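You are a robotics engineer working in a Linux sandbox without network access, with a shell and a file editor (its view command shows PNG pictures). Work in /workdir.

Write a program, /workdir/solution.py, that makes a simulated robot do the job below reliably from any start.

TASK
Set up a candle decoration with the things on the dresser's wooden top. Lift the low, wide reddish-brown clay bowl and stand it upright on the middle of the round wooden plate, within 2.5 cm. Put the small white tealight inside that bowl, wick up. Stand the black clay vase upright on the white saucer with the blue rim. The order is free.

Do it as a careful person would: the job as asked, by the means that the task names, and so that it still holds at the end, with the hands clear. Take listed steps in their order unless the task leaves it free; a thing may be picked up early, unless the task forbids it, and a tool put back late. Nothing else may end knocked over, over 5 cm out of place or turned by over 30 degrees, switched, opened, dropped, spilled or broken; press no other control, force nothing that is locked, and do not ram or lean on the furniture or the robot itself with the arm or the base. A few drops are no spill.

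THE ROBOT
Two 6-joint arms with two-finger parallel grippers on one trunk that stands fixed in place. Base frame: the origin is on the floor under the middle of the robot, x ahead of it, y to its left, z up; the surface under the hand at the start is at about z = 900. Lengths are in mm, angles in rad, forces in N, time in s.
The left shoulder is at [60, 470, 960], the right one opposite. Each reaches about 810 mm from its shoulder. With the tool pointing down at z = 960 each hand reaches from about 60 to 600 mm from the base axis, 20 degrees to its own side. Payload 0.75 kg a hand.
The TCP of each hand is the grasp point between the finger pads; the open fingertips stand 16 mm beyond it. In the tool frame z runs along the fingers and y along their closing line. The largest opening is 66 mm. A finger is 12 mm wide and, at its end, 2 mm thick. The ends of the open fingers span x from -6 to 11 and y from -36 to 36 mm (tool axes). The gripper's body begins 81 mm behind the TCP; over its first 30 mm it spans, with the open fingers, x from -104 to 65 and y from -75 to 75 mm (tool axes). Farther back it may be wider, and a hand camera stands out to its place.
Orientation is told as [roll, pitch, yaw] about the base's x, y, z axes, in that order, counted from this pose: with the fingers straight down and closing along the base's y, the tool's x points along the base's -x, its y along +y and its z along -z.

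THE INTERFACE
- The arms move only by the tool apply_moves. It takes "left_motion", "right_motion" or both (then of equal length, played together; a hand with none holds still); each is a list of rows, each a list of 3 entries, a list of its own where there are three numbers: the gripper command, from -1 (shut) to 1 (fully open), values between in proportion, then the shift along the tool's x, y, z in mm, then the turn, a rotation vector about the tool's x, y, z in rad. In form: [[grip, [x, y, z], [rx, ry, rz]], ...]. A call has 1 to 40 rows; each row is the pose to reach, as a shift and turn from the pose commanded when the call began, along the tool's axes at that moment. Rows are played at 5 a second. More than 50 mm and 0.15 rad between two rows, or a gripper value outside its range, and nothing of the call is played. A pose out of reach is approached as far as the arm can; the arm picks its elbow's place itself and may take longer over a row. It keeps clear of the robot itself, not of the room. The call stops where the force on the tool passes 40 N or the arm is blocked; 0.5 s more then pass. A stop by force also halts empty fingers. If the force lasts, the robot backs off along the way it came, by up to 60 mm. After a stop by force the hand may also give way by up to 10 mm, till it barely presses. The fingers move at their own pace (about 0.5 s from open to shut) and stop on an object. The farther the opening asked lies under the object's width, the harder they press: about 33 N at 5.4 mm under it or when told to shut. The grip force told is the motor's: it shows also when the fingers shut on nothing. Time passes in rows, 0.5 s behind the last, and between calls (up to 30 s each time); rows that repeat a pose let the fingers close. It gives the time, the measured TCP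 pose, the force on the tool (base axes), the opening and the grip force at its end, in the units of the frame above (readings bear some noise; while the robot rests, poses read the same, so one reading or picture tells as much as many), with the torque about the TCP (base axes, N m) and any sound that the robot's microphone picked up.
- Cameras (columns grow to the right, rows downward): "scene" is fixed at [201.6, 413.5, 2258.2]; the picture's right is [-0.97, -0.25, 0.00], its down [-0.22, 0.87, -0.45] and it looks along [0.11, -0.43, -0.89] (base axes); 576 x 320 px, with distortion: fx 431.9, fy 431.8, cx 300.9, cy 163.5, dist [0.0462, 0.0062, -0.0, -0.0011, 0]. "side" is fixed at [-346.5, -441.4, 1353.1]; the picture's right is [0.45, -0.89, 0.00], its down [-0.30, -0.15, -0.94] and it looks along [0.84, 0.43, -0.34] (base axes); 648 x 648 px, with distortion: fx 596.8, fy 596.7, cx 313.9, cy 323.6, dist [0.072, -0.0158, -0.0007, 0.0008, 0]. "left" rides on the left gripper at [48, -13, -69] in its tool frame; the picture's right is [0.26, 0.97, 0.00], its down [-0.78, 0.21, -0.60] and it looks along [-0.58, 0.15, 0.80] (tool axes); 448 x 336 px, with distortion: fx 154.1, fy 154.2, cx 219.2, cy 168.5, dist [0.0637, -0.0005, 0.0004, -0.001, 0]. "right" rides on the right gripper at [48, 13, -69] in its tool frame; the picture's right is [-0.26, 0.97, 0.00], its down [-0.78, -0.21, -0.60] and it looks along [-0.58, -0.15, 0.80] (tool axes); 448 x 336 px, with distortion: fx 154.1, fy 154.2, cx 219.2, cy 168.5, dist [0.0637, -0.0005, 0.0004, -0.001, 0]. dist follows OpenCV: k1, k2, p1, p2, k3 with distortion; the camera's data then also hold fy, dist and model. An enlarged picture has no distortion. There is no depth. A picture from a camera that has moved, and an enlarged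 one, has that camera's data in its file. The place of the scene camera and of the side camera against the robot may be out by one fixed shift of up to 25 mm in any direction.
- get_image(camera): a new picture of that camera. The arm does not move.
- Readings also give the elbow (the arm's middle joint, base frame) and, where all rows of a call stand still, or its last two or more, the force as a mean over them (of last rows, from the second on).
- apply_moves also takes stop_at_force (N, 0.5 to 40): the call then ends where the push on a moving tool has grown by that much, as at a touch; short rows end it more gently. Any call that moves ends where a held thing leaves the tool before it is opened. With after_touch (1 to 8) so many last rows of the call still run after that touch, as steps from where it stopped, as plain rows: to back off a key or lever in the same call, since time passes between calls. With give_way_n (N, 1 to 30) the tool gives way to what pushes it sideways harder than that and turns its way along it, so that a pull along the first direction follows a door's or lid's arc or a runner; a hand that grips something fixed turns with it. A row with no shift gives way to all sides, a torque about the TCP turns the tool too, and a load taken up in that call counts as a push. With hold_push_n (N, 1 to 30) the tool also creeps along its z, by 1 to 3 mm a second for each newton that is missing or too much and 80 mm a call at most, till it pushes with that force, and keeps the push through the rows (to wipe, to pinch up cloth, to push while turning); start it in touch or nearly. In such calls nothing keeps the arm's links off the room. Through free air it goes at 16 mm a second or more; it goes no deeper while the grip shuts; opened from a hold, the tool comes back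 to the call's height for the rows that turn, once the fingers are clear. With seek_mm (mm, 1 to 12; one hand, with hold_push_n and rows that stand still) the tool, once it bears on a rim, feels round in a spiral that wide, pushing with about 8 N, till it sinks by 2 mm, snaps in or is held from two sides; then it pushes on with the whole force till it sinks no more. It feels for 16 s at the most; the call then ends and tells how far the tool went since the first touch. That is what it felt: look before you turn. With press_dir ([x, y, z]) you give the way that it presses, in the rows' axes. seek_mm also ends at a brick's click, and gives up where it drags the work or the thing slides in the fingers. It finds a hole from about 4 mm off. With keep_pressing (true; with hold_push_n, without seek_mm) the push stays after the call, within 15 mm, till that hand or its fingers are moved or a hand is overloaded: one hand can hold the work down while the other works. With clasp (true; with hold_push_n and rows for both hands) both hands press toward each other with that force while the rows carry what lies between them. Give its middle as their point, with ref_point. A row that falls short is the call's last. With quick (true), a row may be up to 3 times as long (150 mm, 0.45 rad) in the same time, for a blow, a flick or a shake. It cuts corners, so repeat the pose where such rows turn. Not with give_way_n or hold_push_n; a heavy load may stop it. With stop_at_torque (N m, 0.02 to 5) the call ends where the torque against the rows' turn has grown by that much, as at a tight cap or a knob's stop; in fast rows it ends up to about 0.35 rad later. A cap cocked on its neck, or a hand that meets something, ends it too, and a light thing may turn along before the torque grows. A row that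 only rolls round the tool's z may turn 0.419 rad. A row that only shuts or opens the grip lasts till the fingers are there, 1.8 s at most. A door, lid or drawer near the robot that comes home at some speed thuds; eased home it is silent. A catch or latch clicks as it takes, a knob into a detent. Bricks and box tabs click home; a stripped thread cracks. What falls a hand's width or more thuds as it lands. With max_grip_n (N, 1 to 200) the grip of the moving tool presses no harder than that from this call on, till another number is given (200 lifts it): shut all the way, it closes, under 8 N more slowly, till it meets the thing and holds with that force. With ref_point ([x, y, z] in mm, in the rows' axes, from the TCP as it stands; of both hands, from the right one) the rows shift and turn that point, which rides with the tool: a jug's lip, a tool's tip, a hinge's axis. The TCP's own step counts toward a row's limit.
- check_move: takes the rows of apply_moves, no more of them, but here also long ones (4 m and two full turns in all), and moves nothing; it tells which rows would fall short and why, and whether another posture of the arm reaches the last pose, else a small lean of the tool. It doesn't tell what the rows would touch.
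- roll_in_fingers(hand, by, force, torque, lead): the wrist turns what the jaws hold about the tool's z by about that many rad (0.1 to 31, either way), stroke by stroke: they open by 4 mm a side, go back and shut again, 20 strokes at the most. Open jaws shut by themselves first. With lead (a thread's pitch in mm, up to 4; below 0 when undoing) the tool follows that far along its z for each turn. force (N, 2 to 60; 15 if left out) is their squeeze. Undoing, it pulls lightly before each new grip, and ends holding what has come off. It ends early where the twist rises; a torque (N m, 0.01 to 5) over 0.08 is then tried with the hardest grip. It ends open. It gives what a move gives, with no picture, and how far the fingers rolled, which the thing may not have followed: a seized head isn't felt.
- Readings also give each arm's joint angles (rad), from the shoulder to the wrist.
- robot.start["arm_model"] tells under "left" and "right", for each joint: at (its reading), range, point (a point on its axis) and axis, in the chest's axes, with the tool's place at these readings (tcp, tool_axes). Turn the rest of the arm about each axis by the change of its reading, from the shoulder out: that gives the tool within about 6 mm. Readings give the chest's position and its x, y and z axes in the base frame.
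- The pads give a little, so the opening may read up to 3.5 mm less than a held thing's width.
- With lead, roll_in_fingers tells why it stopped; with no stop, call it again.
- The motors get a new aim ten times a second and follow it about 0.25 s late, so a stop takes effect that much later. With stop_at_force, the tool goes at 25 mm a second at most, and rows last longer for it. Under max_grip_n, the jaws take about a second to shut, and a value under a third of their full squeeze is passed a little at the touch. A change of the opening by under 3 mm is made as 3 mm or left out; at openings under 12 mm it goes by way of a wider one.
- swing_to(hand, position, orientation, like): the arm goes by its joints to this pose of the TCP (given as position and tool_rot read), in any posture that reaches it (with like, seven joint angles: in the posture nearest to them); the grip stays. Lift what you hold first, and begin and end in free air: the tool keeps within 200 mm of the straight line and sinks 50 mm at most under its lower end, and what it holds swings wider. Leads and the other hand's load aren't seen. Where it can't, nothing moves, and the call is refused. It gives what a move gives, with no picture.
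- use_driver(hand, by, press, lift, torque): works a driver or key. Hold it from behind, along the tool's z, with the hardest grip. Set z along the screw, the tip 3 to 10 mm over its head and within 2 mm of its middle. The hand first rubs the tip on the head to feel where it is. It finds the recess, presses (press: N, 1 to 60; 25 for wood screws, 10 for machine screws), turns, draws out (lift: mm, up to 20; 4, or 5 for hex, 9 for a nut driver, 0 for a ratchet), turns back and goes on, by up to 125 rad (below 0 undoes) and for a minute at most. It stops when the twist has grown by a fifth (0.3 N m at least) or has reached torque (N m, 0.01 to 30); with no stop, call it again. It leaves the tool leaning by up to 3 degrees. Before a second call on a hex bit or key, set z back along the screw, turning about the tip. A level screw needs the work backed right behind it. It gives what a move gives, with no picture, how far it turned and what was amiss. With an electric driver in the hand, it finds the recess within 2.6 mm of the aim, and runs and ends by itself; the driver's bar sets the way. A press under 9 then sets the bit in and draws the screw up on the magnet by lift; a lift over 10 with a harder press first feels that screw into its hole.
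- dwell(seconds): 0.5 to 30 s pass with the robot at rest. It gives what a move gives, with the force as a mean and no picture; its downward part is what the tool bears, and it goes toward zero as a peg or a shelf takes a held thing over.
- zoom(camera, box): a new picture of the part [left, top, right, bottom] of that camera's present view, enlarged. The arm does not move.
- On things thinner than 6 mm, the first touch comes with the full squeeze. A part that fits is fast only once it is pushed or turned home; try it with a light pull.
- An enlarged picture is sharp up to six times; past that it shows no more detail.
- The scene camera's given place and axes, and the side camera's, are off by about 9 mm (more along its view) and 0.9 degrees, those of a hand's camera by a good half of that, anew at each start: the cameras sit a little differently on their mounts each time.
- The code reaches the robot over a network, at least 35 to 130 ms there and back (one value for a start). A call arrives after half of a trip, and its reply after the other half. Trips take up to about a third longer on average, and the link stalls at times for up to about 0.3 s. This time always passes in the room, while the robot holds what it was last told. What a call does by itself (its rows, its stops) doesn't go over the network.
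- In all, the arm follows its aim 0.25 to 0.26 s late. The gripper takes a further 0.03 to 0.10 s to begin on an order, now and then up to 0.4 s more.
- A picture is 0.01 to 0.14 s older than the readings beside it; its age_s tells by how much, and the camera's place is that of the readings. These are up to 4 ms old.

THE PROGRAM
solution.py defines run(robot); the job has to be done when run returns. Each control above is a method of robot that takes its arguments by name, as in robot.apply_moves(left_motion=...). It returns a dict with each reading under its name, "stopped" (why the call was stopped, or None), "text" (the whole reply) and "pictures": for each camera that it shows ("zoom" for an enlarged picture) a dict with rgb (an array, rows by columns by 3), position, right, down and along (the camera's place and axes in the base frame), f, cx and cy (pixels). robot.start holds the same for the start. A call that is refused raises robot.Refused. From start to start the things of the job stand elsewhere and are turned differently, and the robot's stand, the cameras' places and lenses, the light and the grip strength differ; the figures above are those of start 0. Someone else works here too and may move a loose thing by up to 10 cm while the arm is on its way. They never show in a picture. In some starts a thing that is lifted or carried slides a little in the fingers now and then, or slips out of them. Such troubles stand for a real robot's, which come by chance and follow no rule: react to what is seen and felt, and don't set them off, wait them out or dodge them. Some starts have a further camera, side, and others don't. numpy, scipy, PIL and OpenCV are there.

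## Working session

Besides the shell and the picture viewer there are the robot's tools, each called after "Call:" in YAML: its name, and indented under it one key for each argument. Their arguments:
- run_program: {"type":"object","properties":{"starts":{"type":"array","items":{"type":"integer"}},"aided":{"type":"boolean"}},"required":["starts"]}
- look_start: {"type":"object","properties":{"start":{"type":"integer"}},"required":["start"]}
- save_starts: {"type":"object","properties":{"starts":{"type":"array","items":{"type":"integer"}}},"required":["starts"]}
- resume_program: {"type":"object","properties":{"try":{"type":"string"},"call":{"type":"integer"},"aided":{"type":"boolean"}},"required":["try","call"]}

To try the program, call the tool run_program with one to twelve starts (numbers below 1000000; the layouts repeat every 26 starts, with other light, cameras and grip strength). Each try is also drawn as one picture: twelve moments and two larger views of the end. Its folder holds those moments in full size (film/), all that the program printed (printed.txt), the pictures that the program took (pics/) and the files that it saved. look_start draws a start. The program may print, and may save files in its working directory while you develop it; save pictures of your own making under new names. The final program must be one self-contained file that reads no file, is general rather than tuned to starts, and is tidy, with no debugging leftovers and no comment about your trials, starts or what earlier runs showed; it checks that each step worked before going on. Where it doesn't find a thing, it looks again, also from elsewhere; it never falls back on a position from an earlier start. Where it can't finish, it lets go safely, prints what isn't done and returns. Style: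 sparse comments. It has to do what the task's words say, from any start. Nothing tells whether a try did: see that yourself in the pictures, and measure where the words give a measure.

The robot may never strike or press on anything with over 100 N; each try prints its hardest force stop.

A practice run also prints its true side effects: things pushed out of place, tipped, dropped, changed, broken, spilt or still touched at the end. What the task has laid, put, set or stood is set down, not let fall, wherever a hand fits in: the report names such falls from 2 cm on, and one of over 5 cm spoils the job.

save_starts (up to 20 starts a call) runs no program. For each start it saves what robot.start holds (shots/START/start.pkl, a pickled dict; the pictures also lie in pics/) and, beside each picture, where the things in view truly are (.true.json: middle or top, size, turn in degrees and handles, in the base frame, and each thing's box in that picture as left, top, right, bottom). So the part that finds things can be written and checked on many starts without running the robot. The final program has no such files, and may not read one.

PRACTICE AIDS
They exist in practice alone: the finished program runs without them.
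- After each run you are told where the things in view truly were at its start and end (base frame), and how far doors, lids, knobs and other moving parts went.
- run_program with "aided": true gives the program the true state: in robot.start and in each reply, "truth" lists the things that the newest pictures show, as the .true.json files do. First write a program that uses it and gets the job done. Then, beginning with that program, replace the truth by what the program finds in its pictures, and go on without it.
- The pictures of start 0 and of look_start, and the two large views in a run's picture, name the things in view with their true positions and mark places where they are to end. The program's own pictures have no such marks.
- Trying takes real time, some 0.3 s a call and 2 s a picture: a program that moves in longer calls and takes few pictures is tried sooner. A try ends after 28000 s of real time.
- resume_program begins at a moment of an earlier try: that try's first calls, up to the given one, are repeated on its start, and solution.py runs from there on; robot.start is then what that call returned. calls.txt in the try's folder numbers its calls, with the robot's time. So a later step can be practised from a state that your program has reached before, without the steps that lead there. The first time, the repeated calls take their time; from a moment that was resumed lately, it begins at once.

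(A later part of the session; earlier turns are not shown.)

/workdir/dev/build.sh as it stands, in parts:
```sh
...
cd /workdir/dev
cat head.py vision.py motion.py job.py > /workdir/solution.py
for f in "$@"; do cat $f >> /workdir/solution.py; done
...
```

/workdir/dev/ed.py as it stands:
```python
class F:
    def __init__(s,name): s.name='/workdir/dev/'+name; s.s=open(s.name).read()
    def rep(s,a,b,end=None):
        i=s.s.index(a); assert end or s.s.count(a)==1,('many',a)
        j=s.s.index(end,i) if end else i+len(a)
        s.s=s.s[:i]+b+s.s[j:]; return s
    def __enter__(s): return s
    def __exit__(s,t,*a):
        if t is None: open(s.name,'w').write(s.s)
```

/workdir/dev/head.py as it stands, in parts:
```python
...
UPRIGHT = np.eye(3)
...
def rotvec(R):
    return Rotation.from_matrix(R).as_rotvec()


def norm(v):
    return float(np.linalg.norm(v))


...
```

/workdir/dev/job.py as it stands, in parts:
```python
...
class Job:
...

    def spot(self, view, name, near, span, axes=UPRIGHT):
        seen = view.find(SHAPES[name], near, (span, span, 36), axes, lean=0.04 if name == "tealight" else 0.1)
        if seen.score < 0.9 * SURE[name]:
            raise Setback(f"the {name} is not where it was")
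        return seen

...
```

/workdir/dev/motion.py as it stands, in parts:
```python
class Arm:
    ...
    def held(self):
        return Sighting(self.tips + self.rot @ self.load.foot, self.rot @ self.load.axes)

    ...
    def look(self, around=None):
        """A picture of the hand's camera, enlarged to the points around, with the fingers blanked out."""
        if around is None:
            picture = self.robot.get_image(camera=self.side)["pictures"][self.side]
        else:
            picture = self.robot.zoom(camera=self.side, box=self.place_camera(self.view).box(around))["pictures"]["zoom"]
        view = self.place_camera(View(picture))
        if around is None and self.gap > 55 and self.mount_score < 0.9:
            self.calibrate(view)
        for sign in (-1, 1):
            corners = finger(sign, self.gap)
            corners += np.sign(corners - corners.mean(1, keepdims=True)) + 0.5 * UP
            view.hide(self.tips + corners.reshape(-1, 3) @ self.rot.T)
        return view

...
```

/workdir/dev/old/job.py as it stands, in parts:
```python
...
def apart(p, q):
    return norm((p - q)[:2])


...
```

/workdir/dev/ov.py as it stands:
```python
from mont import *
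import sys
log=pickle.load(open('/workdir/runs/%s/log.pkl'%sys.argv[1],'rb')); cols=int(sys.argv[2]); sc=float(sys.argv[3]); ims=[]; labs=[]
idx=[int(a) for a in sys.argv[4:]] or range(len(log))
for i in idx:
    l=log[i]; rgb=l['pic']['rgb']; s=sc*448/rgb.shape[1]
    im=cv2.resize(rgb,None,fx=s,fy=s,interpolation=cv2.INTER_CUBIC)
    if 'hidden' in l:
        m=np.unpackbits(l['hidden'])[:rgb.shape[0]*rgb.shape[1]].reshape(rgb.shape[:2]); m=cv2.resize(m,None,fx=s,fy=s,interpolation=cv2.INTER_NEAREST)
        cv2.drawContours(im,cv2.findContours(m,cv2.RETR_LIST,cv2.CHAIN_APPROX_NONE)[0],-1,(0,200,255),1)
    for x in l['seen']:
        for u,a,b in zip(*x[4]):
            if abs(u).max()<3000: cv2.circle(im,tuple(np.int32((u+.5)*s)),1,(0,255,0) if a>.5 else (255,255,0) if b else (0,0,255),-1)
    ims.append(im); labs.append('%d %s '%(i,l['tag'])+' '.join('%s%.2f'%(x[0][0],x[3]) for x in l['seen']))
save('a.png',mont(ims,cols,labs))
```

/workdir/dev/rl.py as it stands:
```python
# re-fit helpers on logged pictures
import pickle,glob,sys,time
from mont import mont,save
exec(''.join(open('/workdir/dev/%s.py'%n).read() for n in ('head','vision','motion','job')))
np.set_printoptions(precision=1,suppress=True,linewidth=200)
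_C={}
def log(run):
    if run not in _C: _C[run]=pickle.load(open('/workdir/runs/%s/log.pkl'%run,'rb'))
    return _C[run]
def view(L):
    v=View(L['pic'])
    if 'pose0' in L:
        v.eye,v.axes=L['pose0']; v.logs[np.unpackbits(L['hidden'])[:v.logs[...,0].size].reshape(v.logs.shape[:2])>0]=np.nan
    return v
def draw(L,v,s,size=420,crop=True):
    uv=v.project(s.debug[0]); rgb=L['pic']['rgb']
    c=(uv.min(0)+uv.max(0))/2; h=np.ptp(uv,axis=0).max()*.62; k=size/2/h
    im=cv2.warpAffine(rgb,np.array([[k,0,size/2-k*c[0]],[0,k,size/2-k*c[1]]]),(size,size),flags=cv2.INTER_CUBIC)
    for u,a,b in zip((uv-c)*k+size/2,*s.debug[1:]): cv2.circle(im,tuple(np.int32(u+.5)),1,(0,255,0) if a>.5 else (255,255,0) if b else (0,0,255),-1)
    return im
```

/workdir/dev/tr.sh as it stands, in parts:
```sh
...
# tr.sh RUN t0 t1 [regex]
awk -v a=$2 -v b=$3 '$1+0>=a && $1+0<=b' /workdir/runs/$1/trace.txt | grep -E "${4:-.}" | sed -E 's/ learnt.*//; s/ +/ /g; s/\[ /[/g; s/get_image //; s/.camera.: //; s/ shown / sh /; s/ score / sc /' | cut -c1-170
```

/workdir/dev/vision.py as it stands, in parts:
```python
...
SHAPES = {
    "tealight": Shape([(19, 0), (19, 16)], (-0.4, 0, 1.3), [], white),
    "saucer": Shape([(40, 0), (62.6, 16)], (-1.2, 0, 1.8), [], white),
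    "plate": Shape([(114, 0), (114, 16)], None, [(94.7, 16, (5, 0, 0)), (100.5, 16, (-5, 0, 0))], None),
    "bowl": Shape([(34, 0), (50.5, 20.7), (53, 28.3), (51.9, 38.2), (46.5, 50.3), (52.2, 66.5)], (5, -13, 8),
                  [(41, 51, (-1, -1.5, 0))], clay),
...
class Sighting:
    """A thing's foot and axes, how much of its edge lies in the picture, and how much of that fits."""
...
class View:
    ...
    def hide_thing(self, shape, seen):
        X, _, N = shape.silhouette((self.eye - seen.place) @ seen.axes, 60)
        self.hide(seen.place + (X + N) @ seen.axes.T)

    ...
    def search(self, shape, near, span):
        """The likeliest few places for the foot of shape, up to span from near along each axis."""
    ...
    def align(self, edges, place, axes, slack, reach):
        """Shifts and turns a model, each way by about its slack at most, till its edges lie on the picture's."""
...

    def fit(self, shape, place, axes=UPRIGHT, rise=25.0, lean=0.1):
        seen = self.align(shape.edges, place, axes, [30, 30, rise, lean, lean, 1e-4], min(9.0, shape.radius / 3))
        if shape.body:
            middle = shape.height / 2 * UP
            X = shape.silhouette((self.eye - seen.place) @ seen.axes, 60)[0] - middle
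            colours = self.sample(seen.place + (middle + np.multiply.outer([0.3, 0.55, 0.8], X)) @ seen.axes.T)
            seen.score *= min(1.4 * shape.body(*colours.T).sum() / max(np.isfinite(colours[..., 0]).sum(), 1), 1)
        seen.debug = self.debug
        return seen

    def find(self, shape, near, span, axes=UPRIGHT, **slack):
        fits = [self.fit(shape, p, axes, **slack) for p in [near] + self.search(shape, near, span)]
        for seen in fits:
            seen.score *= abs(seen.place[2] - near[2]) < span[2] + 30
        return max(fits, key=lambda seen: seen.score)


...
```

View /workdir/view/b.png

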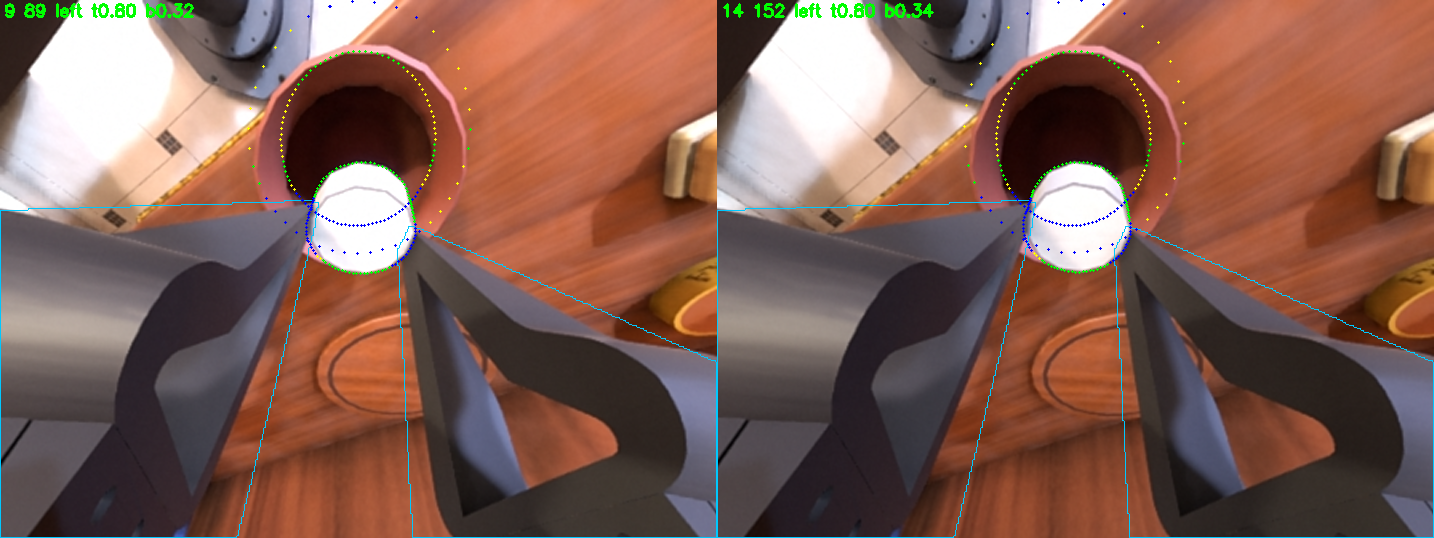

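View /workdir/view/c.png

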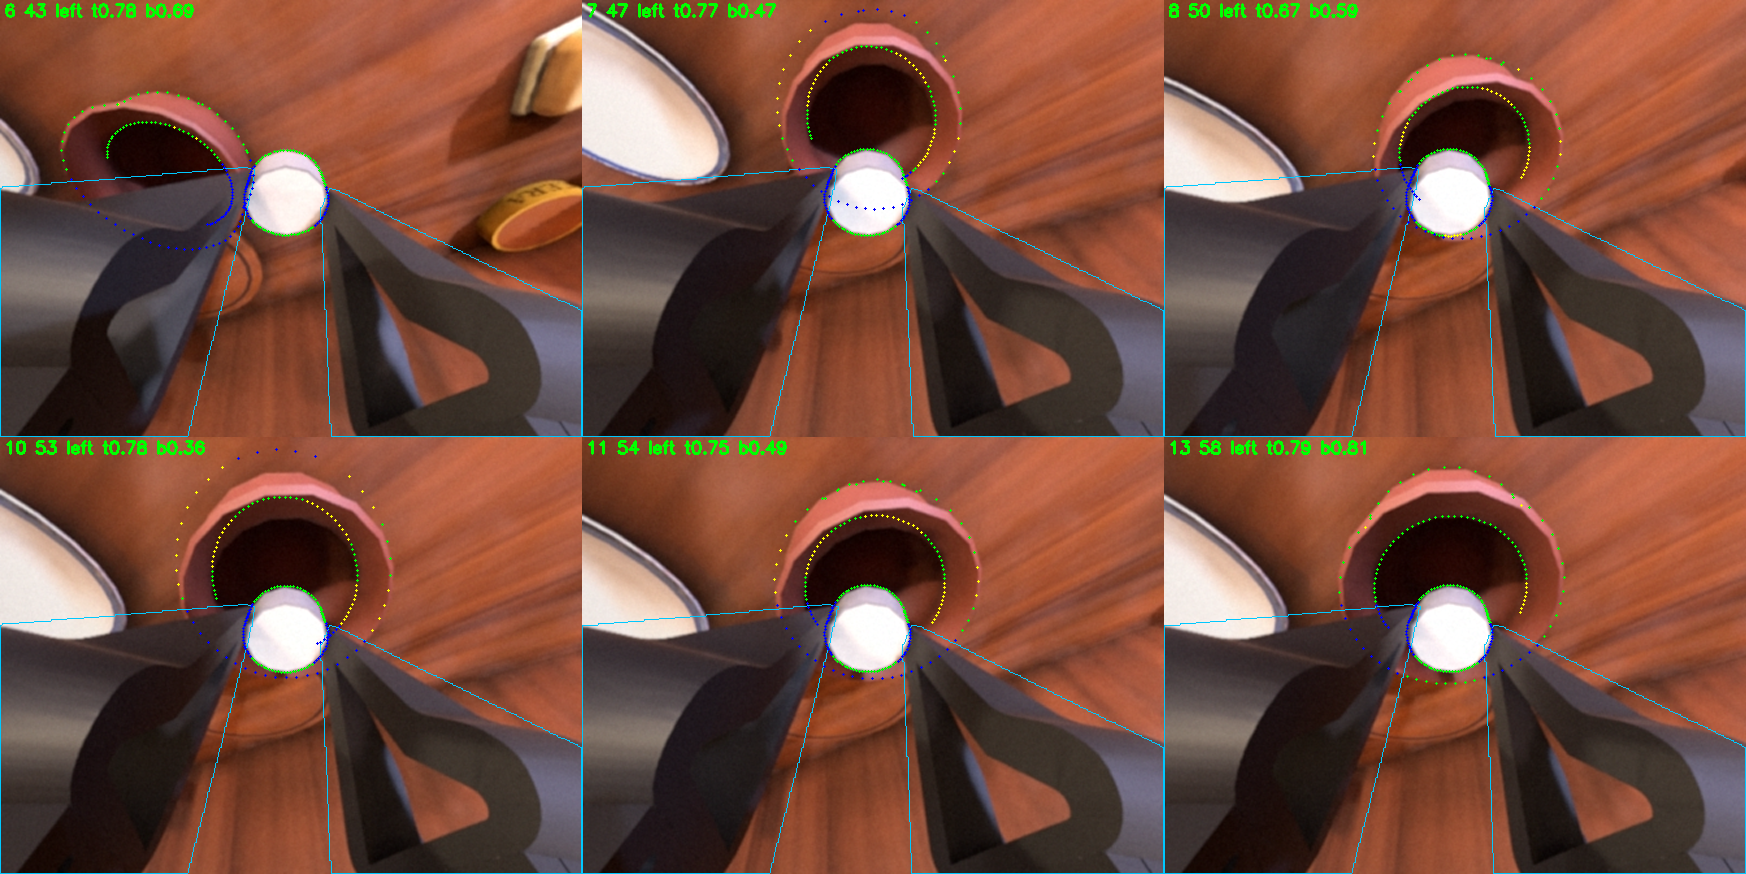

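```bash
cd /workdir/dev && cat t_bowl.py; cat mont.py; ls ../runs | tr '\n' ' '; cat > t1.py <<'EOF'
from rl import *
for run,i in [('018_start15',9),('018_start15',14),('018_start14',15),('018_start7',7),('018_start7',10),('018_start7',11)]:
    L=log(run)[i]; v=view(L); t=np.r_[L['truth']['bowl'][0][:2],900.]
    h=[s for s in L['seen'] if s[0]=='tealight'][0]; v.hide_thing(SHAPES['tealight'],Sighting(h[1],h[2]))
    c=v.search(SHAPES['bowl'],t+[-4,-5,0],(140,140,36))[0]
    print(run,i,'search',c-t)
    for reach in (9,5,3,2):
        s=v.align(SHAPES['bowl'].edges,c,UPRIGHT,[30,30,25,.1,.1,1e-4],reach)
        print('   reach',reach,s.place-t,np.degrees(rotvec(s.axes))[:2],'%.2f'%s.fitting)
EOF
python t1.py
```

```text
from rl import *
class Bowl(Shape):
    def __init__(s,outer=(1.5,2.5,0),cut=0.0,far=-0.45,keep=False,outline=(5,-13,8)):
        Shape.__init__(s,SHAPES['bowl'].profile,outline,[],clay); s.outer,s.cut,s.far,s.keep=outer,cut,far,keep
    def edges(s,eye,count=100):
        parts=[(*s.silhouette(eye,count),s.outline)]
        a=np.linspace(0,2*np.pi,count,endpoint=False); out=np.c_[np.cos(a),np.sin(a),0*a]; T=np.cross(UP,out)
        X=41*out+51*UP; at=X+(eye-X)*(s.height-51)/max(eye[2]-51,1); hid=np.hypot(*at.T[:2])>49.5
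        X[hid]=49.5*out[hid]+66.5*UP; facing=np.sum(out*unit(eye-X),1); k=facing>s.far
        parts.append((X[k],T[k],out[k],(-1,-1.5,0)))
        if s.outer:
            X=52.2*out+66.5*UP; k=np.sum(out*unit(eye-X),1)>s.cut; parts.append((X[k],T[k],out[k],s.outer))
        return [np.concatenate([np.broadcast_to(part[k], part[0].shape) for part in parts]) for k in range(4)]
def cases():
    for f in sorted(glob.glob('/workdir/runs/0*/log.pkl')):
        run=f.split('/')[-2]
        if run<'010': continue
        for i,L in enumerate(log(run)):
            t=L['truth']
            if L['cam']=='scene' or L['load'] or not L['seen'] or L['seen'][0][0]!='bowl' or 'tealight' not in t: continue
            off=np.subtract(t['tealight'][0],t['bowl'][0])[:2]
            if norm(off)<20 and L['tips'][2]>975 and L['tips'][2]<1080 and t['bowl'][2][0]<901 and apart(L['tips'],np.array(t['bowl'][0]))<130: yield run,i,L,off
def evaluate(shape,show=False):
    E=[];ims=[];labs=[]
    for run,i,L,off in cases():
        v=view(L); s=v.find(shape,L['seen'][0][1]+[3,-4,3],(20,20,24))
        t=max((v.align(SHADED_TEALIGHT.edges,p,s.axes,[30,30,.01,1e-4,1e-4,1e-4],6.) for p in [s.place+s.axes@np.r_[off,5]]),key=lambda x:x.score)
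        # tealight's top, seen along the same ray, in the bowl's frame
        top=(t.place+16*t.axes[:,2]-s.place)@s.axes; eye=(v.eye-s.place)@s.axes; top=eye+(top-eye)*(eye[2]-21)/(eye[2]-top[2])
        e=top[:2]-off; h=unit(eye[:2]); E.append((e@h,np.cross(np.r_[h,0],np.r_[e,0])[2],s.fitting,s.score,abs(L['gap']-36)<1))
        if show: print(run,i,'e %.1f %.1f fit %.2f sc %.2f'%E[-1][:4],'t %.2f'%t.score,'lean',np.degrees(rotvec(s.axes))[:2],'z %.1f'%s.place[2]); ims.append(draw(L,v,s,270)); labs.append('%s:%d %.2f'%(run[1:].replace('start',''),i,s.fitting))
    E=np.array(E,float); r=np.hypot(E[:,0],E[:,1])
    print(len(E),'mean %.1f %.1f'%tuple(E[:,:2].mean(0)),'rms %.1f max %.1f'%(np.sqrt((r**2).mean()),r.max()),'fit %.2f minscore %.2f'%(E[:,2].mean(),E[:,3].min()))
    return ims,labs
if __name__=='__main__':
    print('old'); evaluate(SHAPES['bowl'])
    for kw in (dict(outer=None),dict(),dict(cut=-.2),dict(outer=(2.5,4,0)),dict(far=-.2),dict(far=-.7),dict(outline=(7,-18,11))):
        print(kw); evaluate(Bowl(**kw))
from lib import *
import sys
def mont(ims,cols,labels=None,scale=1):
    h=max(i.shape[0] for i in ims); w=max(i.shape[1] for i in ims)
    rows=(len(ims)+cols-1)//cols
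    M=np.zeros((rows*h,cols*w,3),np.uint8)
    for k,i in enumerate(ims):
        i=i.copy()
        if labels: cv2.putText(i,str(labels[k]),(4,16),0,0.55,(0,255,0),2)
        M[k//cols*h:k//cols*h+i.shape[0],k%cols*w:k%cols*w+i.shape[1]]=i
    if scale!=1: M=cv2.resize(M,None,fx=scale,fy=scale,interpolation=cv2.INTER_AREA if scale<1 else cv2.INTER_CUBIC)
    return M
def save(n,M): cv2.imwrite('/workdir/view/'+n,M[:,:,::-1])
if __name__=='__main__':
    S=starts()
    for j in range(2):
        ss=S[j*12:j*12+12]
        save(f'scene{j}.png',mont([load(s)['pictures']['scene']['rgb'] for s in ss],3,ss))
    ss=S[:12]
    save('side0.png',mont([load(s)['pictures']['side']['rgb'] for s in ss],4,ss,0.7))
    save('right0.png',mont([load(s)['pictures']['right']['rgb'] for s in ss],4,ss))
003_start1 004_start9 005_start4 006_start17 006_start24 007_start4 007_start6 008_start4 008_start6 009_start2 009_start6 010_start2 010_start6 011_start2 012_start2 012_start6 013_start2 013_start6 014_start0 014_start20 014_start3 014_start9 015_start1 015_start11 015_start13 015_start17 015_start21 015_start35 015_start5 015_start8 016_start13 017_start11 017_start13 017_start17 017_start35 018_start10 018_start12 018_start14 018_start15 018_start16 018_start7 018_start15 9 search [-4. -5.  0.]
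   reach 9 [-13.1  -3.2  -7. ] [-0.4 -0.5] 0.43
   reach 5 [-3.8 -9.8 -3.1] [-2.9  0.2] 0.91
   reach 3 [-3.7 -9.9 -3.1] [-3.   0.2] 0.93
   reach 2 [-6.1 -7.6 -3.1] [-0.4  2.6] 0.92
018_start15 14 search [-4. -5.  0.]
   reach 9 [-12.8  -3.1  -6.5] [-1.1 -0.6] 0.41
   reach 5 [-3.2 -9.2 -2.7] [-2.6 -0.3] 0.91
   reach 3 [-3.2 -9.5 -2.7] [-3.  -0.2] 0.92
   reach 2 [-3.3 -9.5 -2.7] [-3. -0.] 0.92
018_start14 15 search [-4.  3.  0.]
   reach 9 [-11.7   5.3  -1.6] [-3.   2.7] 0.40
   reach 5 [-3.6  5.6  3.2] [3.5 1.7] 0.91
   reach 3 [-3.3  5.6  3.3] [3.5 1.4] 0.91
   reach 2 [-3.5  5.7  3.3] [3.6 1.6] 0.90
018_start7 7 search [ -4.  -5. -12.]
   reach 9 [-6.8 -0.8 -8.9] [ 5.3 -2.5] 0.52
   reach 5 [ 1.  -5.4 -8.1] [  0.5 -11.8] 0.56
   reach 3 [ -5.4 -11.5  -7.4] [-5.3  2.5] 0.86
   reach 2 [ -5.4 -11.5  -7.4] [-5.3  2.5] 0.86
018_start7 10 search [-4. -1.  0.]
   reach 9 [-9.8  2.9  0.2] [ 5.4 -1.4] 0.45
   reach 5 [-11.   -3.8   4.1] [-1.2  7.3] 0.89
   reach 3 [-11.4  -3.8   4.2] [-1.3  7.7] 0.91
   reach 2 [-11.4  -3.8   4.2] [-1.3  7.7] 0.91
018_start7 11 search [-8. -5.  0.]
   reach 9 [-6.8 -9.2 -3.9] [-3.1 -1.8] 0.55
   reach 5 [ -7.3 -10.5  -3.3] [-4.8 -0.9] 0.58
   reach 3 [ -9.  -11.8  -1.6] [-6.4  2.3] 0.74
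   reach 2 [-13.8 -12.3   1.8] [-7.   9.7] 0.94
```

```bash
cd /workdir/dev && cat > t_neck.py <<'EOF'
from rl import *
def cases():
    for f in sorted(glob.glob('/workdir/runs/0*/log.pkl')):
        run=f.split('/')[-2]
        if run<'012': continue
        for i,L in enumerate(log(run)):
            if L.get('load')=='tealight' and [s[0] for s in L['seen']][:2]==['tealight','bowl'] and 'bowl' in L['truth'] and L['truth']['tealight'][0][2]>950: yield run,i,L
def find(v,shape,near,reaches,lean,rise):
    out=[]
    for p in v.search(shape,near,(40,40,36))[:2]:
        for r in reaches: out.append(v.align(shape.edges,p,UPRIGHT,[30,30,rise,lean,lean,1e-4],r))
    return max(out,key=lambda s:s.score)
C=list(cases()); print(len(C))
def ev(reaches,lean,rise=25,show=False):
    E=[]
    for run,i,L in C:
        v=view(L); h=L['seen'][0]; held=Sighting(h[1],h[2]); v.hide_thing(SHAPES['tealight'],held)
        tb=np.r_[L['truth']['bowl'][0][:2],900.]
        s=find(v,SHAPES['bowl'],np.r_[L['seen'][1][1][:2]+[1.3,-2.1],900],reaches,lean,rise)
        rel=(held.place+8*held.axes[:,2]-s.place)@s.axes; e=rel-(L['truth']['tealight'][0]-tb)
        E.append([*e,np.degrees(s.lean),s.fitting,s.score])
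        if show: print(run,i,e,'%.1f %.2f %.2f'%tuple(E[-1][3:]))
    E=np.array(E); r=np.hypot(E[:,0],E[:,1])
    print(reaches,lean,rise,'mean',E[:,:3].mean(0),'xy rms %.1f max %.1f z sd %.1f max %.1f'%(np.sqrt((r**2).mean()),r.max(),E[:,2].std(),abs(E[:,2]).max()),'lean rms %.1f max %.1f'%(np.sqrt((E[:,3]**2).mean()),E[:,3].max()),'fit mean %.2f min %.2f score min %.2f'%(E[:,4].mean(),E[:,4].min(),E[:,5].min()),flush=True)
if __name__=='__main__':
    ev((9,),.1); ev((9,3),.1); ev((3,),.1); ev((9,3),.04); ev((9,3),.02); ev((9,3),.01);ev((9,4,2),.02)
EOF
time python t_neck.py
```

```text
89
(9,) 0.1 25 mean [ 2.3 -1.5  2.3] xy rms 6.3 max 17.9 z sd 3.2 max 10.5 lean rms 4.2 max 11.0 fit mean 0.74 min 0.39 score min 0.32
(9, 3) 0.1 25 mean [-0.4 -0.8  1.3] xy rms 3.1 max 15.3 z sd 1.9 max 10.2 lean rms 4.1 max 12.0 fit mean 0.89 min 0.73 score min 0.58
(3,) 0.1 25 mean [-0.3 -0.4  2.3] xy rms 3.9 max 16.7 z sd 5.7 max 40.5 lean rms 4.2 max 12.0 fit mean 0.88 min 0.45 score min 0.39
(9, 3) 0.04 25 mean [-0.4 -0.3  1.3] xy rms 2.0 max 7.8 z sd 2.0 max 11.1 lean rms 2.8 max 10.5 fit mean 0.89 min 0.67 score min 0.63
(9, 3) 0.02 25 mean [-0.1 -0.   1.4] xy rms 2.2 max 8.6 z sd 2.2 max 11.9 lean rms 1.2 max 3.1 fit mean 0.89 min 0.69 score min 0.63
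(9, 3) 0.01 25 mean [ 0.1 -0.   1.5] xy rms 2.4 max 9.9 z sd 2.2 max 11.8 lean rms 0.4 max 0.9 fit mean 0.89 min 0.77 score min 0.68
(9, 4, 2) 0.02 25 mean [-0.1 -0.   1.4] xy rms 2.2 max 9.1 z sd 2.1 max 11.5 lean rms 1.2 max 3.2 fit mean 0.89 min 0.80 score min 0.71
real	0m36.875s
user	0m36.314s
sys	0m0.627s
```

```bash
cd /workdir/dev && cat t_fp.py && python - <<'EOF'
from ed import F
with F('vision.py') as f:
    f.rep('''    def fit(self, shape, place, axes=UPRIGHT, rise=25.0, lean=0.1):
        seen = self.align(shape.edges, place, axes, [30, 30, rise, lean, lean, 1e-4], min(9.0, shape.radius / 3))
''','''    def fit(self, shape, place, axes=UPRIGHT, reach=9.0, rise=25.0, lean=0.1):
        seen = self.align(shape.edges, place, axes, [30, 30, rise, lean, lean, 1e-4], min(reach, shape.radius / 3))
''')
    f.rep('''        fits = [self.fit(shape, p, axes, **slack) for p in [near] + self.search(shape, near, span)]
''','''        fits = [self.fit(shape, p, axes, reach, **slack) for p in [near] + self.search(shape, near, span) for reach in (9, 3)]
''')
with F('job.py') as f:
    f.rep('''    def spot(self, view, name, near, span, axes=UPRIGHT):
        seen = view.find(SHAPES[name], near, (span, span, 36), axes, lean=0.04 if name == "tealight" else 0.1)
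''','''    def spot(self, view, name, near, span, axes=UPRIGHT):
        """Finds a thing in a hand's picture. A flat thing, or one seen from above, shows little of its lean."""
        lean = 0.04 if name == "tealight" else 0.03 if name == "bowl" and apart(view.eye, near) < 90 else 0.1
        seen = view.find(SHAPES[name], near, (span, span, 36), axes, lean=lean)
''')
EOF
cat > t_reg.py <<'EOF'
from rl import *
import collections
R=collections.defaultdict(list)
def find(v,shape,near,reaches,**k):
    out=[v.fit(shape,p,UPRIGHT,r,**k) for p in v.search(shape,near,(30,30,24))[:2] for r in reaches]
    return max(out,key=lambda s:s.score)
for f in sorted(glob.glob('/workdir/runs/0*/log.pkl')):
    run=f.split('/')[-2]
    if run<'014': continue
    for i,L in enumerate(log(run)):
        if L['cam']=='scene' or not L['seen'] or 'pose0' not in L or L['load']: continue
        v=view(L)
        for n,p,ax,sc,*_ in L['seen'][:2]:
            if sc<.3 or n not in L['truth']: break
            t=L['truth'][n]; t=np.r_[t[0][:2],t[2][0]]
            if apart(p,t)>40: break
            if n=='tealight' and t[2]>903: break
            near=np.r_[p[:2]+[1.3,-2.1],t[2]]; top=n=='bowl' and apart(v.eye,near)<90
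            a=find(v,SHAPES[n],near,(9,),lean=.04 if n=='tealight' else .1); b=find(v,SHAPES[n],near,(9,3),lean=.04 if n=='tealight' else .03 if top else .1)
            R[n+'^'*top].append([a.score,b.score,norm(a.place-t),norm(b.place-t),np.degrees(a.lean),np.degrees(b.lean),norm(a.place-b.place)])
            if norm(a.place-b.place)>7: print(run,i,n,np.round(R[n+'^'*top][-1],2).tolist())
            v.hide_thing(SHAPES[n],b)
    _=log(run); import rl; rl._C.clear()
np.set_printoptions(precision=2)
for n,r in R.items():
    r=np.array(r); print(n,len(r),'mean',r.mean(0),'min',r[:,:2].min(0),'max',r[:,2:].max(0))
EOF
time python t_reg.py
```

```text
# true and false-positive scores of whole-table searches
import pickle,glob,sys,time
from lib import load,truth
exec(''.join(open('/workdir/dev/%s.py'%n).read() for n in ('head','vision','motion','job')))
np.set_printoptions(precision=2,suppress=True,linewidth=200)
N={'tealight':'tealight','saucer':'saucer','plate':'wooden plate','bowl':'clay bowl','vase':'black clay vase'}
def test(tag,mk,T,span,slack,R):
    for n,p in T.items():
        v=mk(); s=v.find(SHAPES[n],MIDDLE,EXTENT+span*UP,**slack)
        ok=apart(s.place,p)<60
        if ok:
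            R.setdefault((tag[0],n,'T'),[]).append((round(s.score,2),tag[1]))
            v.hide(cuboid(s.place,SHAPES[n].radius+5,SHAPES[n].height)); s=v.find(SHAPES[n],MIDDLE,EXTENT+span*UP,**slack)
        else: R.setdefault((tag[0],n,'miss'),[]).append((0,tag[1]))
        if abs(s.place[2]-TOP)<50: R.setdefault((tag[0],n,'F'),[]).append((round(s.score,2),tag[1],s.place.round().astype(int).tolist()))
R={}
if sys.argv[1]=='scene':
  for k in range(26):
    if k==18: continue
    s=load(k); T=truth(k); T={n:np.r_[T[v]['centre'][:2],TOP] for n,v in N.items()}
    test(('scene',k),lambda:View(s['pictures']['scene']),T,0,dict(rise=6,lean=0.005),R)
else:
  for f in sorted(glob.glob('/workdir/runs/01*/log.pkl')):
    for i,L in enumerate(pickle.load(open(f,'rb'))):
        if not L['seen'] or len(L['truth'])<5: continue
        T={n:np.r_[t[0][:2],t[2][0]] for n,t in L['truth'].items()}
        sc=L['cam']=='scene'
        if not sc and (L['tips'][2]<1060 or L['load']): continue
        def mk():
            v=View(L['pic'])
            if not sc:
                v.eye,v.axes=L['pose0']; v.logs[np.unpackbits(L['hidden'])[:v.logs[...,0].size].reshape(v.logs.shape[:2])>0]=np.nan
            return v
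        test(('zoom' if sc else 'hand',f[14:-8]+':%d'%i),mk,T,0 if sc else 24,dict(rise=6,lean=0.005) if sc else dict(lean=0.05),R)
for k in sorted(R):
    if k[2]=='miss': print(k,len(R[k]))
    else: print(k,len(R[k]),sorted(R[k],reverse=k[2]=='F')[:3])
014_start0 13 bowl [0.55, 0.84, 17.8, 5.0, 6.82, 0.96, 14.8]
014_start20 9 bowl [0.52, 0.83, 21.23, 6.27, 11.36, 0.44, 20.84]
015_start1 14 bowl [0.31, 0.36, 17.63, 14.97, 4.73, 2.8, 9.45]
018_start12 11 bowl [0.29, 0.42, 46.95, 47.76, 7.57, 3.02, 7.18]
018_start14 29 bowl [0.37, 0.44, 34.83, 22.86, 2.82, 6.03, 29.29]
tealight 105 mean [0.98 0.99 7.31 7.31 1.16 1.26 0.07] min [0.6  0.64] max [17.15 17.15  2.82  3.75  2.24]
bowl^ 25 mean [0.75 0.83 6.44 5.26 2.43 1.07 2.5 ] min [0.52 0.69] max [21.23  9.88 11.36  4.27 20.84]
bowl 111 mean [ 0.73  0.78 11.16 11.07  4.16  4.19  0.78] min [0.29 0.36] max [46.95 47.76 16.95 16.95 29.29]
plate 56 mean [ 0.89  0.89 11.72 11.71  0.95  0.96  0.02] min [0.83 0.83] max [27.9  27.91  5.2   5.2   0.14]
vase 143 mean [0.78 0.79 9.86 9.9  1.73 1.84 0.34] min [0.37 0.44] max [34.02 34.01 14.47 14.59  4.94]
saucer 82 mean [ 0.9   0.92 11.96 11.97  0.69  0.69  0.08] min [0.65 0.65] max [33.47 33.47  5.13  5.13  0.78]
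real	0m45.410s
user	0m44.679s
sys	0m0.251s
```

```bash
cd /workdir && for r in 018_start12 018_start14 018_start7 018_start10 018_start16; do echo == $r; awk '/## stand .* bowl/{f=1} /## stand .* vase/{f=0} f' runs/$r/trace.txt | grep -E 'seen|pic|##|true bowl' | sed -E 's/ +/ /g; s/\[ /[/g; s/get_image //; s/.camera.: //; s/ shown / sh /; s/ score / sc /' | awk '/zoom/{g=1} g' | cut -c1-130 | head -16; done; cd dev; python ov.py 018_start12 2 1.5 11 12 && cp ../view/a.png ../view/b.png; python ov.py 018_start14 2 1.5 29 30
```

```text
== 018_start12
 82.6 pic 11 zoom {'right', 'box': [137, 17, 331, 163]}
 82.6 seen bowl [603.1 -14.1 966.2] lean [-14. -20.2] sh 1.00 fit 0.56 sc 0.56 err [17.1 1.9 33.2]
 82.6 seen plate [604.8 -17.1 914.5] lean [0.6 -2.5] sh 0.80 fit 0.98 sc 0.89 err [8.8 9.9 14.5]
 82.6 ## set_down left 22.39994451561254 12
 84.2 true bowl [585.0, -15.0, 973.0] 22 [925.0, 1022.0]
 85.0 true bowl [585.0, -15.0, 965.0] 21 [917.0, 1013.0]
 85.7 true bowl [585.0, -15.0, 961.0] 21 [913.0, 1008.0]
 86.5 true bowl [585.0, -15.0, 959.0] 21 [912.0, 1007.0]
 88.7 true bowl [589.0, -24.0, 950.0] 0 [916.0, 984.0]
 92.0 pic 12 zoom {'right', 'box': [153, 34, 316, 157]}
 92.0 seen bowl [583.4 -20.5 914.9] lean [-0.1 0.7] sh 1.00 fit 0.64 sc 0.64 err [-4.6 2.5 -1.1]
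 92.0 seen plate [595.1 -21.8 896.1] lean [-0.2 0.3] sh 0.74 fit 1.00 sc 0.87 err [-0.9 5.2 -3.9]
== 018_start14
 231.2 pic 28 zoom {'right', 'box': [123, 2, 334, 160]}
 231.2 seen bowl [475.7 -73.8 931.9] lean [-8.6 -3.2] sh 1.00 fit 0.63 sc 0.63 err [2.7 -8.8 -2.1]
 231.2 seen plate [507.5 -89.1 881.7] lean [0.1 2.8] sh 0.77 fit 0.94 sc 0.84 err [-2.5 -5.1 -18.3]
 233.1 true bowl [506.0, -77.0, 984.0] 18 [930.0, 1037.0]
 233.1 pic 29 zoom {'right', 'box': [110, 5, 314, 158]}
 233.1 seen bowl [518.4 -91. 952.5] lean [-13.5 -11.3] sh 1.00 fit 0.57 sc 0.57 err [12.4 -13. 22.5]
 233.1 seen plate [517.2 -89.8 899. ] lean [-0. 0.1] sh 0.80 fit 0.99 sc 0.90 err [7.2 -5.8 -1. ]
 233.1 ## set_down left 27.285313116753407 12
 235.0 true bowl [507.0, -78.0, 968.0] 17 [916.0, 1020.0]
 235.8 true bowl [507.0, -78.0, 963.0] 16 [911.0, 1015.0]
 236.6 true bowl [507.0, -78.0, 957.0] 16 [906.0, 1009.0]
 239.5 true bowl [514.0, -83.0, 950.0] 0 [916.0, 983.0]
 241.9 pic 30 zoom {'right', 'box': [116, 3, 308, 147]}
 241.9 seen bowl [516.8 -91.4 914.8] lean [-0.5 0.4] sh 1.00 fit 0.68 sc 0.68 err [2.8 -8.4 -1.2]
 241.9 seen plate [515.5 -90.8 896.5] lean [-0.2 0.2] sh 0.74 fit 0.99 sc 0.87 err [5.5 -6.8 -3.5]
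== 018_start7
 173.9 pic 26 zoom {'left', 'box': [102, 0, 314, 159]}
 173.9 seen bowl [558. -61.8 942.2] lean [0.8 -1.1] sh 1.00 fit 0.81 sc 0.81 err [3. -3.8 7.2]
 173.9 seen plate [574.5 -57.3 902.9] lean [-1.5 0.4] sh 0.75 fit 0.99 sc 0.88 err [2.5 -7.3 2.9]
 176.7 true bowl [571.0, -50.0, 976.0] 4 [938.0, 1014.0]
 176.7 pic 27 zoom {'left', 'box': [102, 0, 320, 163]}
 176.7 seen bowl [574.4 -48.4 941.3] lean [3.1 -2.2] sh 1.00 fit 0.79 sc 0.79 err [3.4 1.6 4.3]
 176.7 seen plate [575. -51.1 898.2] lean [0.1 0.1] sh 0.77 fit 1.00 sc 0.89 err [3. -1.1 -1.8]
 176.7 ## set_down right 24.85883097667371 12
 178.4 true bowl [574.0, -52.0, 957.0] 2 [921.0, 993.0]
 179.2 true bowl [574.0, -52.0, 954.0] 2 [918.0, 990.0]
 180.0 true bowl [574.0, -52.0, 951.0] 2 [915.0, 986.0]
 186.3 pic 28 zoom {'left', 'box': [110, 0, 312, 151]}
 186.3 seen bowl [576.2 -50.5 915. ] lean [0.5 0.3] sh 1.00 fit 0.81 sc 0.81 err [1.2 2.5 -1. ]
 186.3 seen plate [574.6 -49.5 897.3] lean [0.2 0.2] sh 0.74 fit 1.00 sc 0.88 err [2.6 0.5 -2.7]
== 018_start10
 178.3 pic 22 zoom {'left', 'box': [108, 0, 322, 161]}
 178.3 seen bowl [554.6 -151.7 916.7] lean [5.8 -7.8] sh 1.00 fit 0.68 sc 0.68 err [8.6 10.3 -8.3]
 178.3 seen plate [563.6 -147. 876.2] lean [2.4 1.6] sh 0.74 fit 1.00 sc 0.88 err [3.6 9. -23.8]
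 179.9 true bowl [557.0, -159.0, 976.0] 11 [930.0, 1022.0]
 179.9 pic 23 zoom {'left', 'box': [121, 0, 327, 155]}
 179.9 seen bowl [572.7 -157.5 942.6] lean [4.4 -9.9] sh 1.00 fit 0.71 sc 0.71 err [15.7 1.5 12.6]
 179.9 seen plate [569.3 -155.6 899.4] lean [0.1 0.1] sh 0.77 fit 1.00 sc 0.89 err [9.3 0.4 -0.6]
 179.9 ## set_down right 20.831644625272972 12
 181.6 true bowl [557.0, -158.0, 968.0] 11 [922.0, 1014.0]
 182.4 true bowl [557.0, -158.0, 963.0] 10 [918.0, 1009.0]
 183.2 true bowl [558.0, -158.0, 958.0] 10 [913.0, 1002.0]
 184.1 true bowl [557.0, -158.0, 955.0] 10 [910.0, 999.0]
 187.2 true bowl [561.0, -159.0, 950.0] 0 [916.0, 983.0]
 189.4 pic 24 zoom {'left', 'box': [130, 0, 319, 141]}
 189.4 seen bowl [569.1 -156.6 916.1] lean [0.3 -0.1] sh 1.00 fit 0.81 sc 0.81 err [8.1 2.4 0.1]
 189.4 seen plate [568.5 -155.3 898.8] lean [0.1 0. ] sh 0.74 fit 1.00 sc 0.88 err [8.5 0.7 -1.2]
== 018_start16
 160.4 pic 21 zoom {'left', 'box': [113, 4, 315, 156]}
 160.4 seen bowl [502.8 -227.2 943. ] lean [-4.9 -1.4] sh 1.00 fit 0.59 sc 0.59 err [-5.2 -8.2 17. ]
 160.4 seen plate [511.2 -232.5 908.4] lean [-0.7 -1.7] sh 0.75 fit 1.00 sc 0.88 err [1.2 -10.5 8.4]
 162.1 true bowl [517.0, -224.0, 974.0] 4 [936.0, 1012.0]
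 162.1 pic 22 zoom {'left', 'box': [103, 4, 317, 164]}
 162.1 seen bowl [507.5 -231. 943.5] lean [-5.1 0.7] sh 1.00 fit 0.56 sc 0.56 err [-9.5 -7. 7.5]
 162.1 seen plate [505.4 -229.8 899.7] lean [0. -0.] sh 0.79 fit 0.99 sc 0.89 err [-4.6 -7.8 -0.3]
 162.1 ## set_down right 24.786362091048435 12
 163.7 true bowl [516.0, -224.0, 962.0] 4 [924.0, 1001.0]
 164.4 true bowl [516.0, -224.0, 959.0] 4 [920.0, 997.0]
 165.2 true bowl [516.0, -224.0, 953.0] 5 [914.0, 992.0]
 168.2 true bowl [515.0, -227.0, 950.0] 0 [916.0, 983.0]
 170.4 pic 23 zoom {'left', 'box': [111, 4, 309, 152]}
 170.4 seen bowl [504.7 -229. 920.4] lean [-1.3 1. ] sh 1.00 fit 0.64 sc 0.64 err [-10.3 -2. 4.4]
 170.4 seen plate [505.2 -229. 899.8] lean [0. 0.] sh 0.74 fit 1.00 sc 0.88 err [-4.8 -7. -0.2]
```

```bash
cd /workdir/dev && (timeout 560 python t_fp.py scene > /tmp/fp_scene.txt 2>&1 &) ; sed -e "s#runs/01\*/log.pkl#runs/01[5-8]*/log.pkl#" t_fp.py > t_fp2.py; timeout 560 python t_fp2.py hand > /tmp/fp_hand.txt 2>&1; cut -c1-220 /tmp/fp_scene.txt /tmp/fp_hand.txt
```

```text
('scene', 'bowl', 'F') 25 [(np.float64(0.48), 23, [725, -137, 906]), (np.float64(0.47), 14, [666, 4, 890]), (np.float64(0.44), 10, [692, 62, 901])]
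('scene', 'bowl', 'T') 25 [(np.float64(0.58), 15), (np.float64(0.62), 23), (np.float64(0.65), 4)]
('scene', 'plate', 'F') 25 [(np.float64(0.34), 14, [650, 209, 905]), (np.float64(0.31), 23, [282, -177, 898]), (np.float64(0.31), 0, [603, -549, 899])]
('scene', 'plate', 'T') 25 [(np.float64(0.3), 16), (np.float64(0.34), 10), (np.float64(0.35), 5)]
('scene', 'saucer', 'F') 25 [(np.float64(0.36), 3, [660, -687, 901]), (np.float64(0.3), 11, [649, -487, 901]), (np.float64(0.3), 10, [588, -324, 900])]
('scene', 'saucer', 'T') 25 [(np.float64(0.26), 5), (np.float64(0.28), 20), (np.float64(0.33), 13)]
('scene', 'tealight', 'F') 25 [(np.float64(0.64), 25, [377, -183, 903]), (np.float64(0.63), 17, [307, -306, 901]), (np.float64(0.58), 8, [454, 276, 901])]
('scene', 'tealight', 'T') 25 [(np.float64(0.52), 15), (np.float64(0.74), 10), (np.float64(0.76), 8)]
('scene', 'vase', 'F') 25 [(np.float64(0.65), 11, [558, 336, 904]), (np.float64(0.58), 23, [389, -289, 900]), (np.float64(0.53), 13, [301, -245, 900])]
('scene', 'vase', 'T') 25 [(np.float64(0.49), 22), (np.float64(0.54), 21), (np.float64(0.56), 19)]
```

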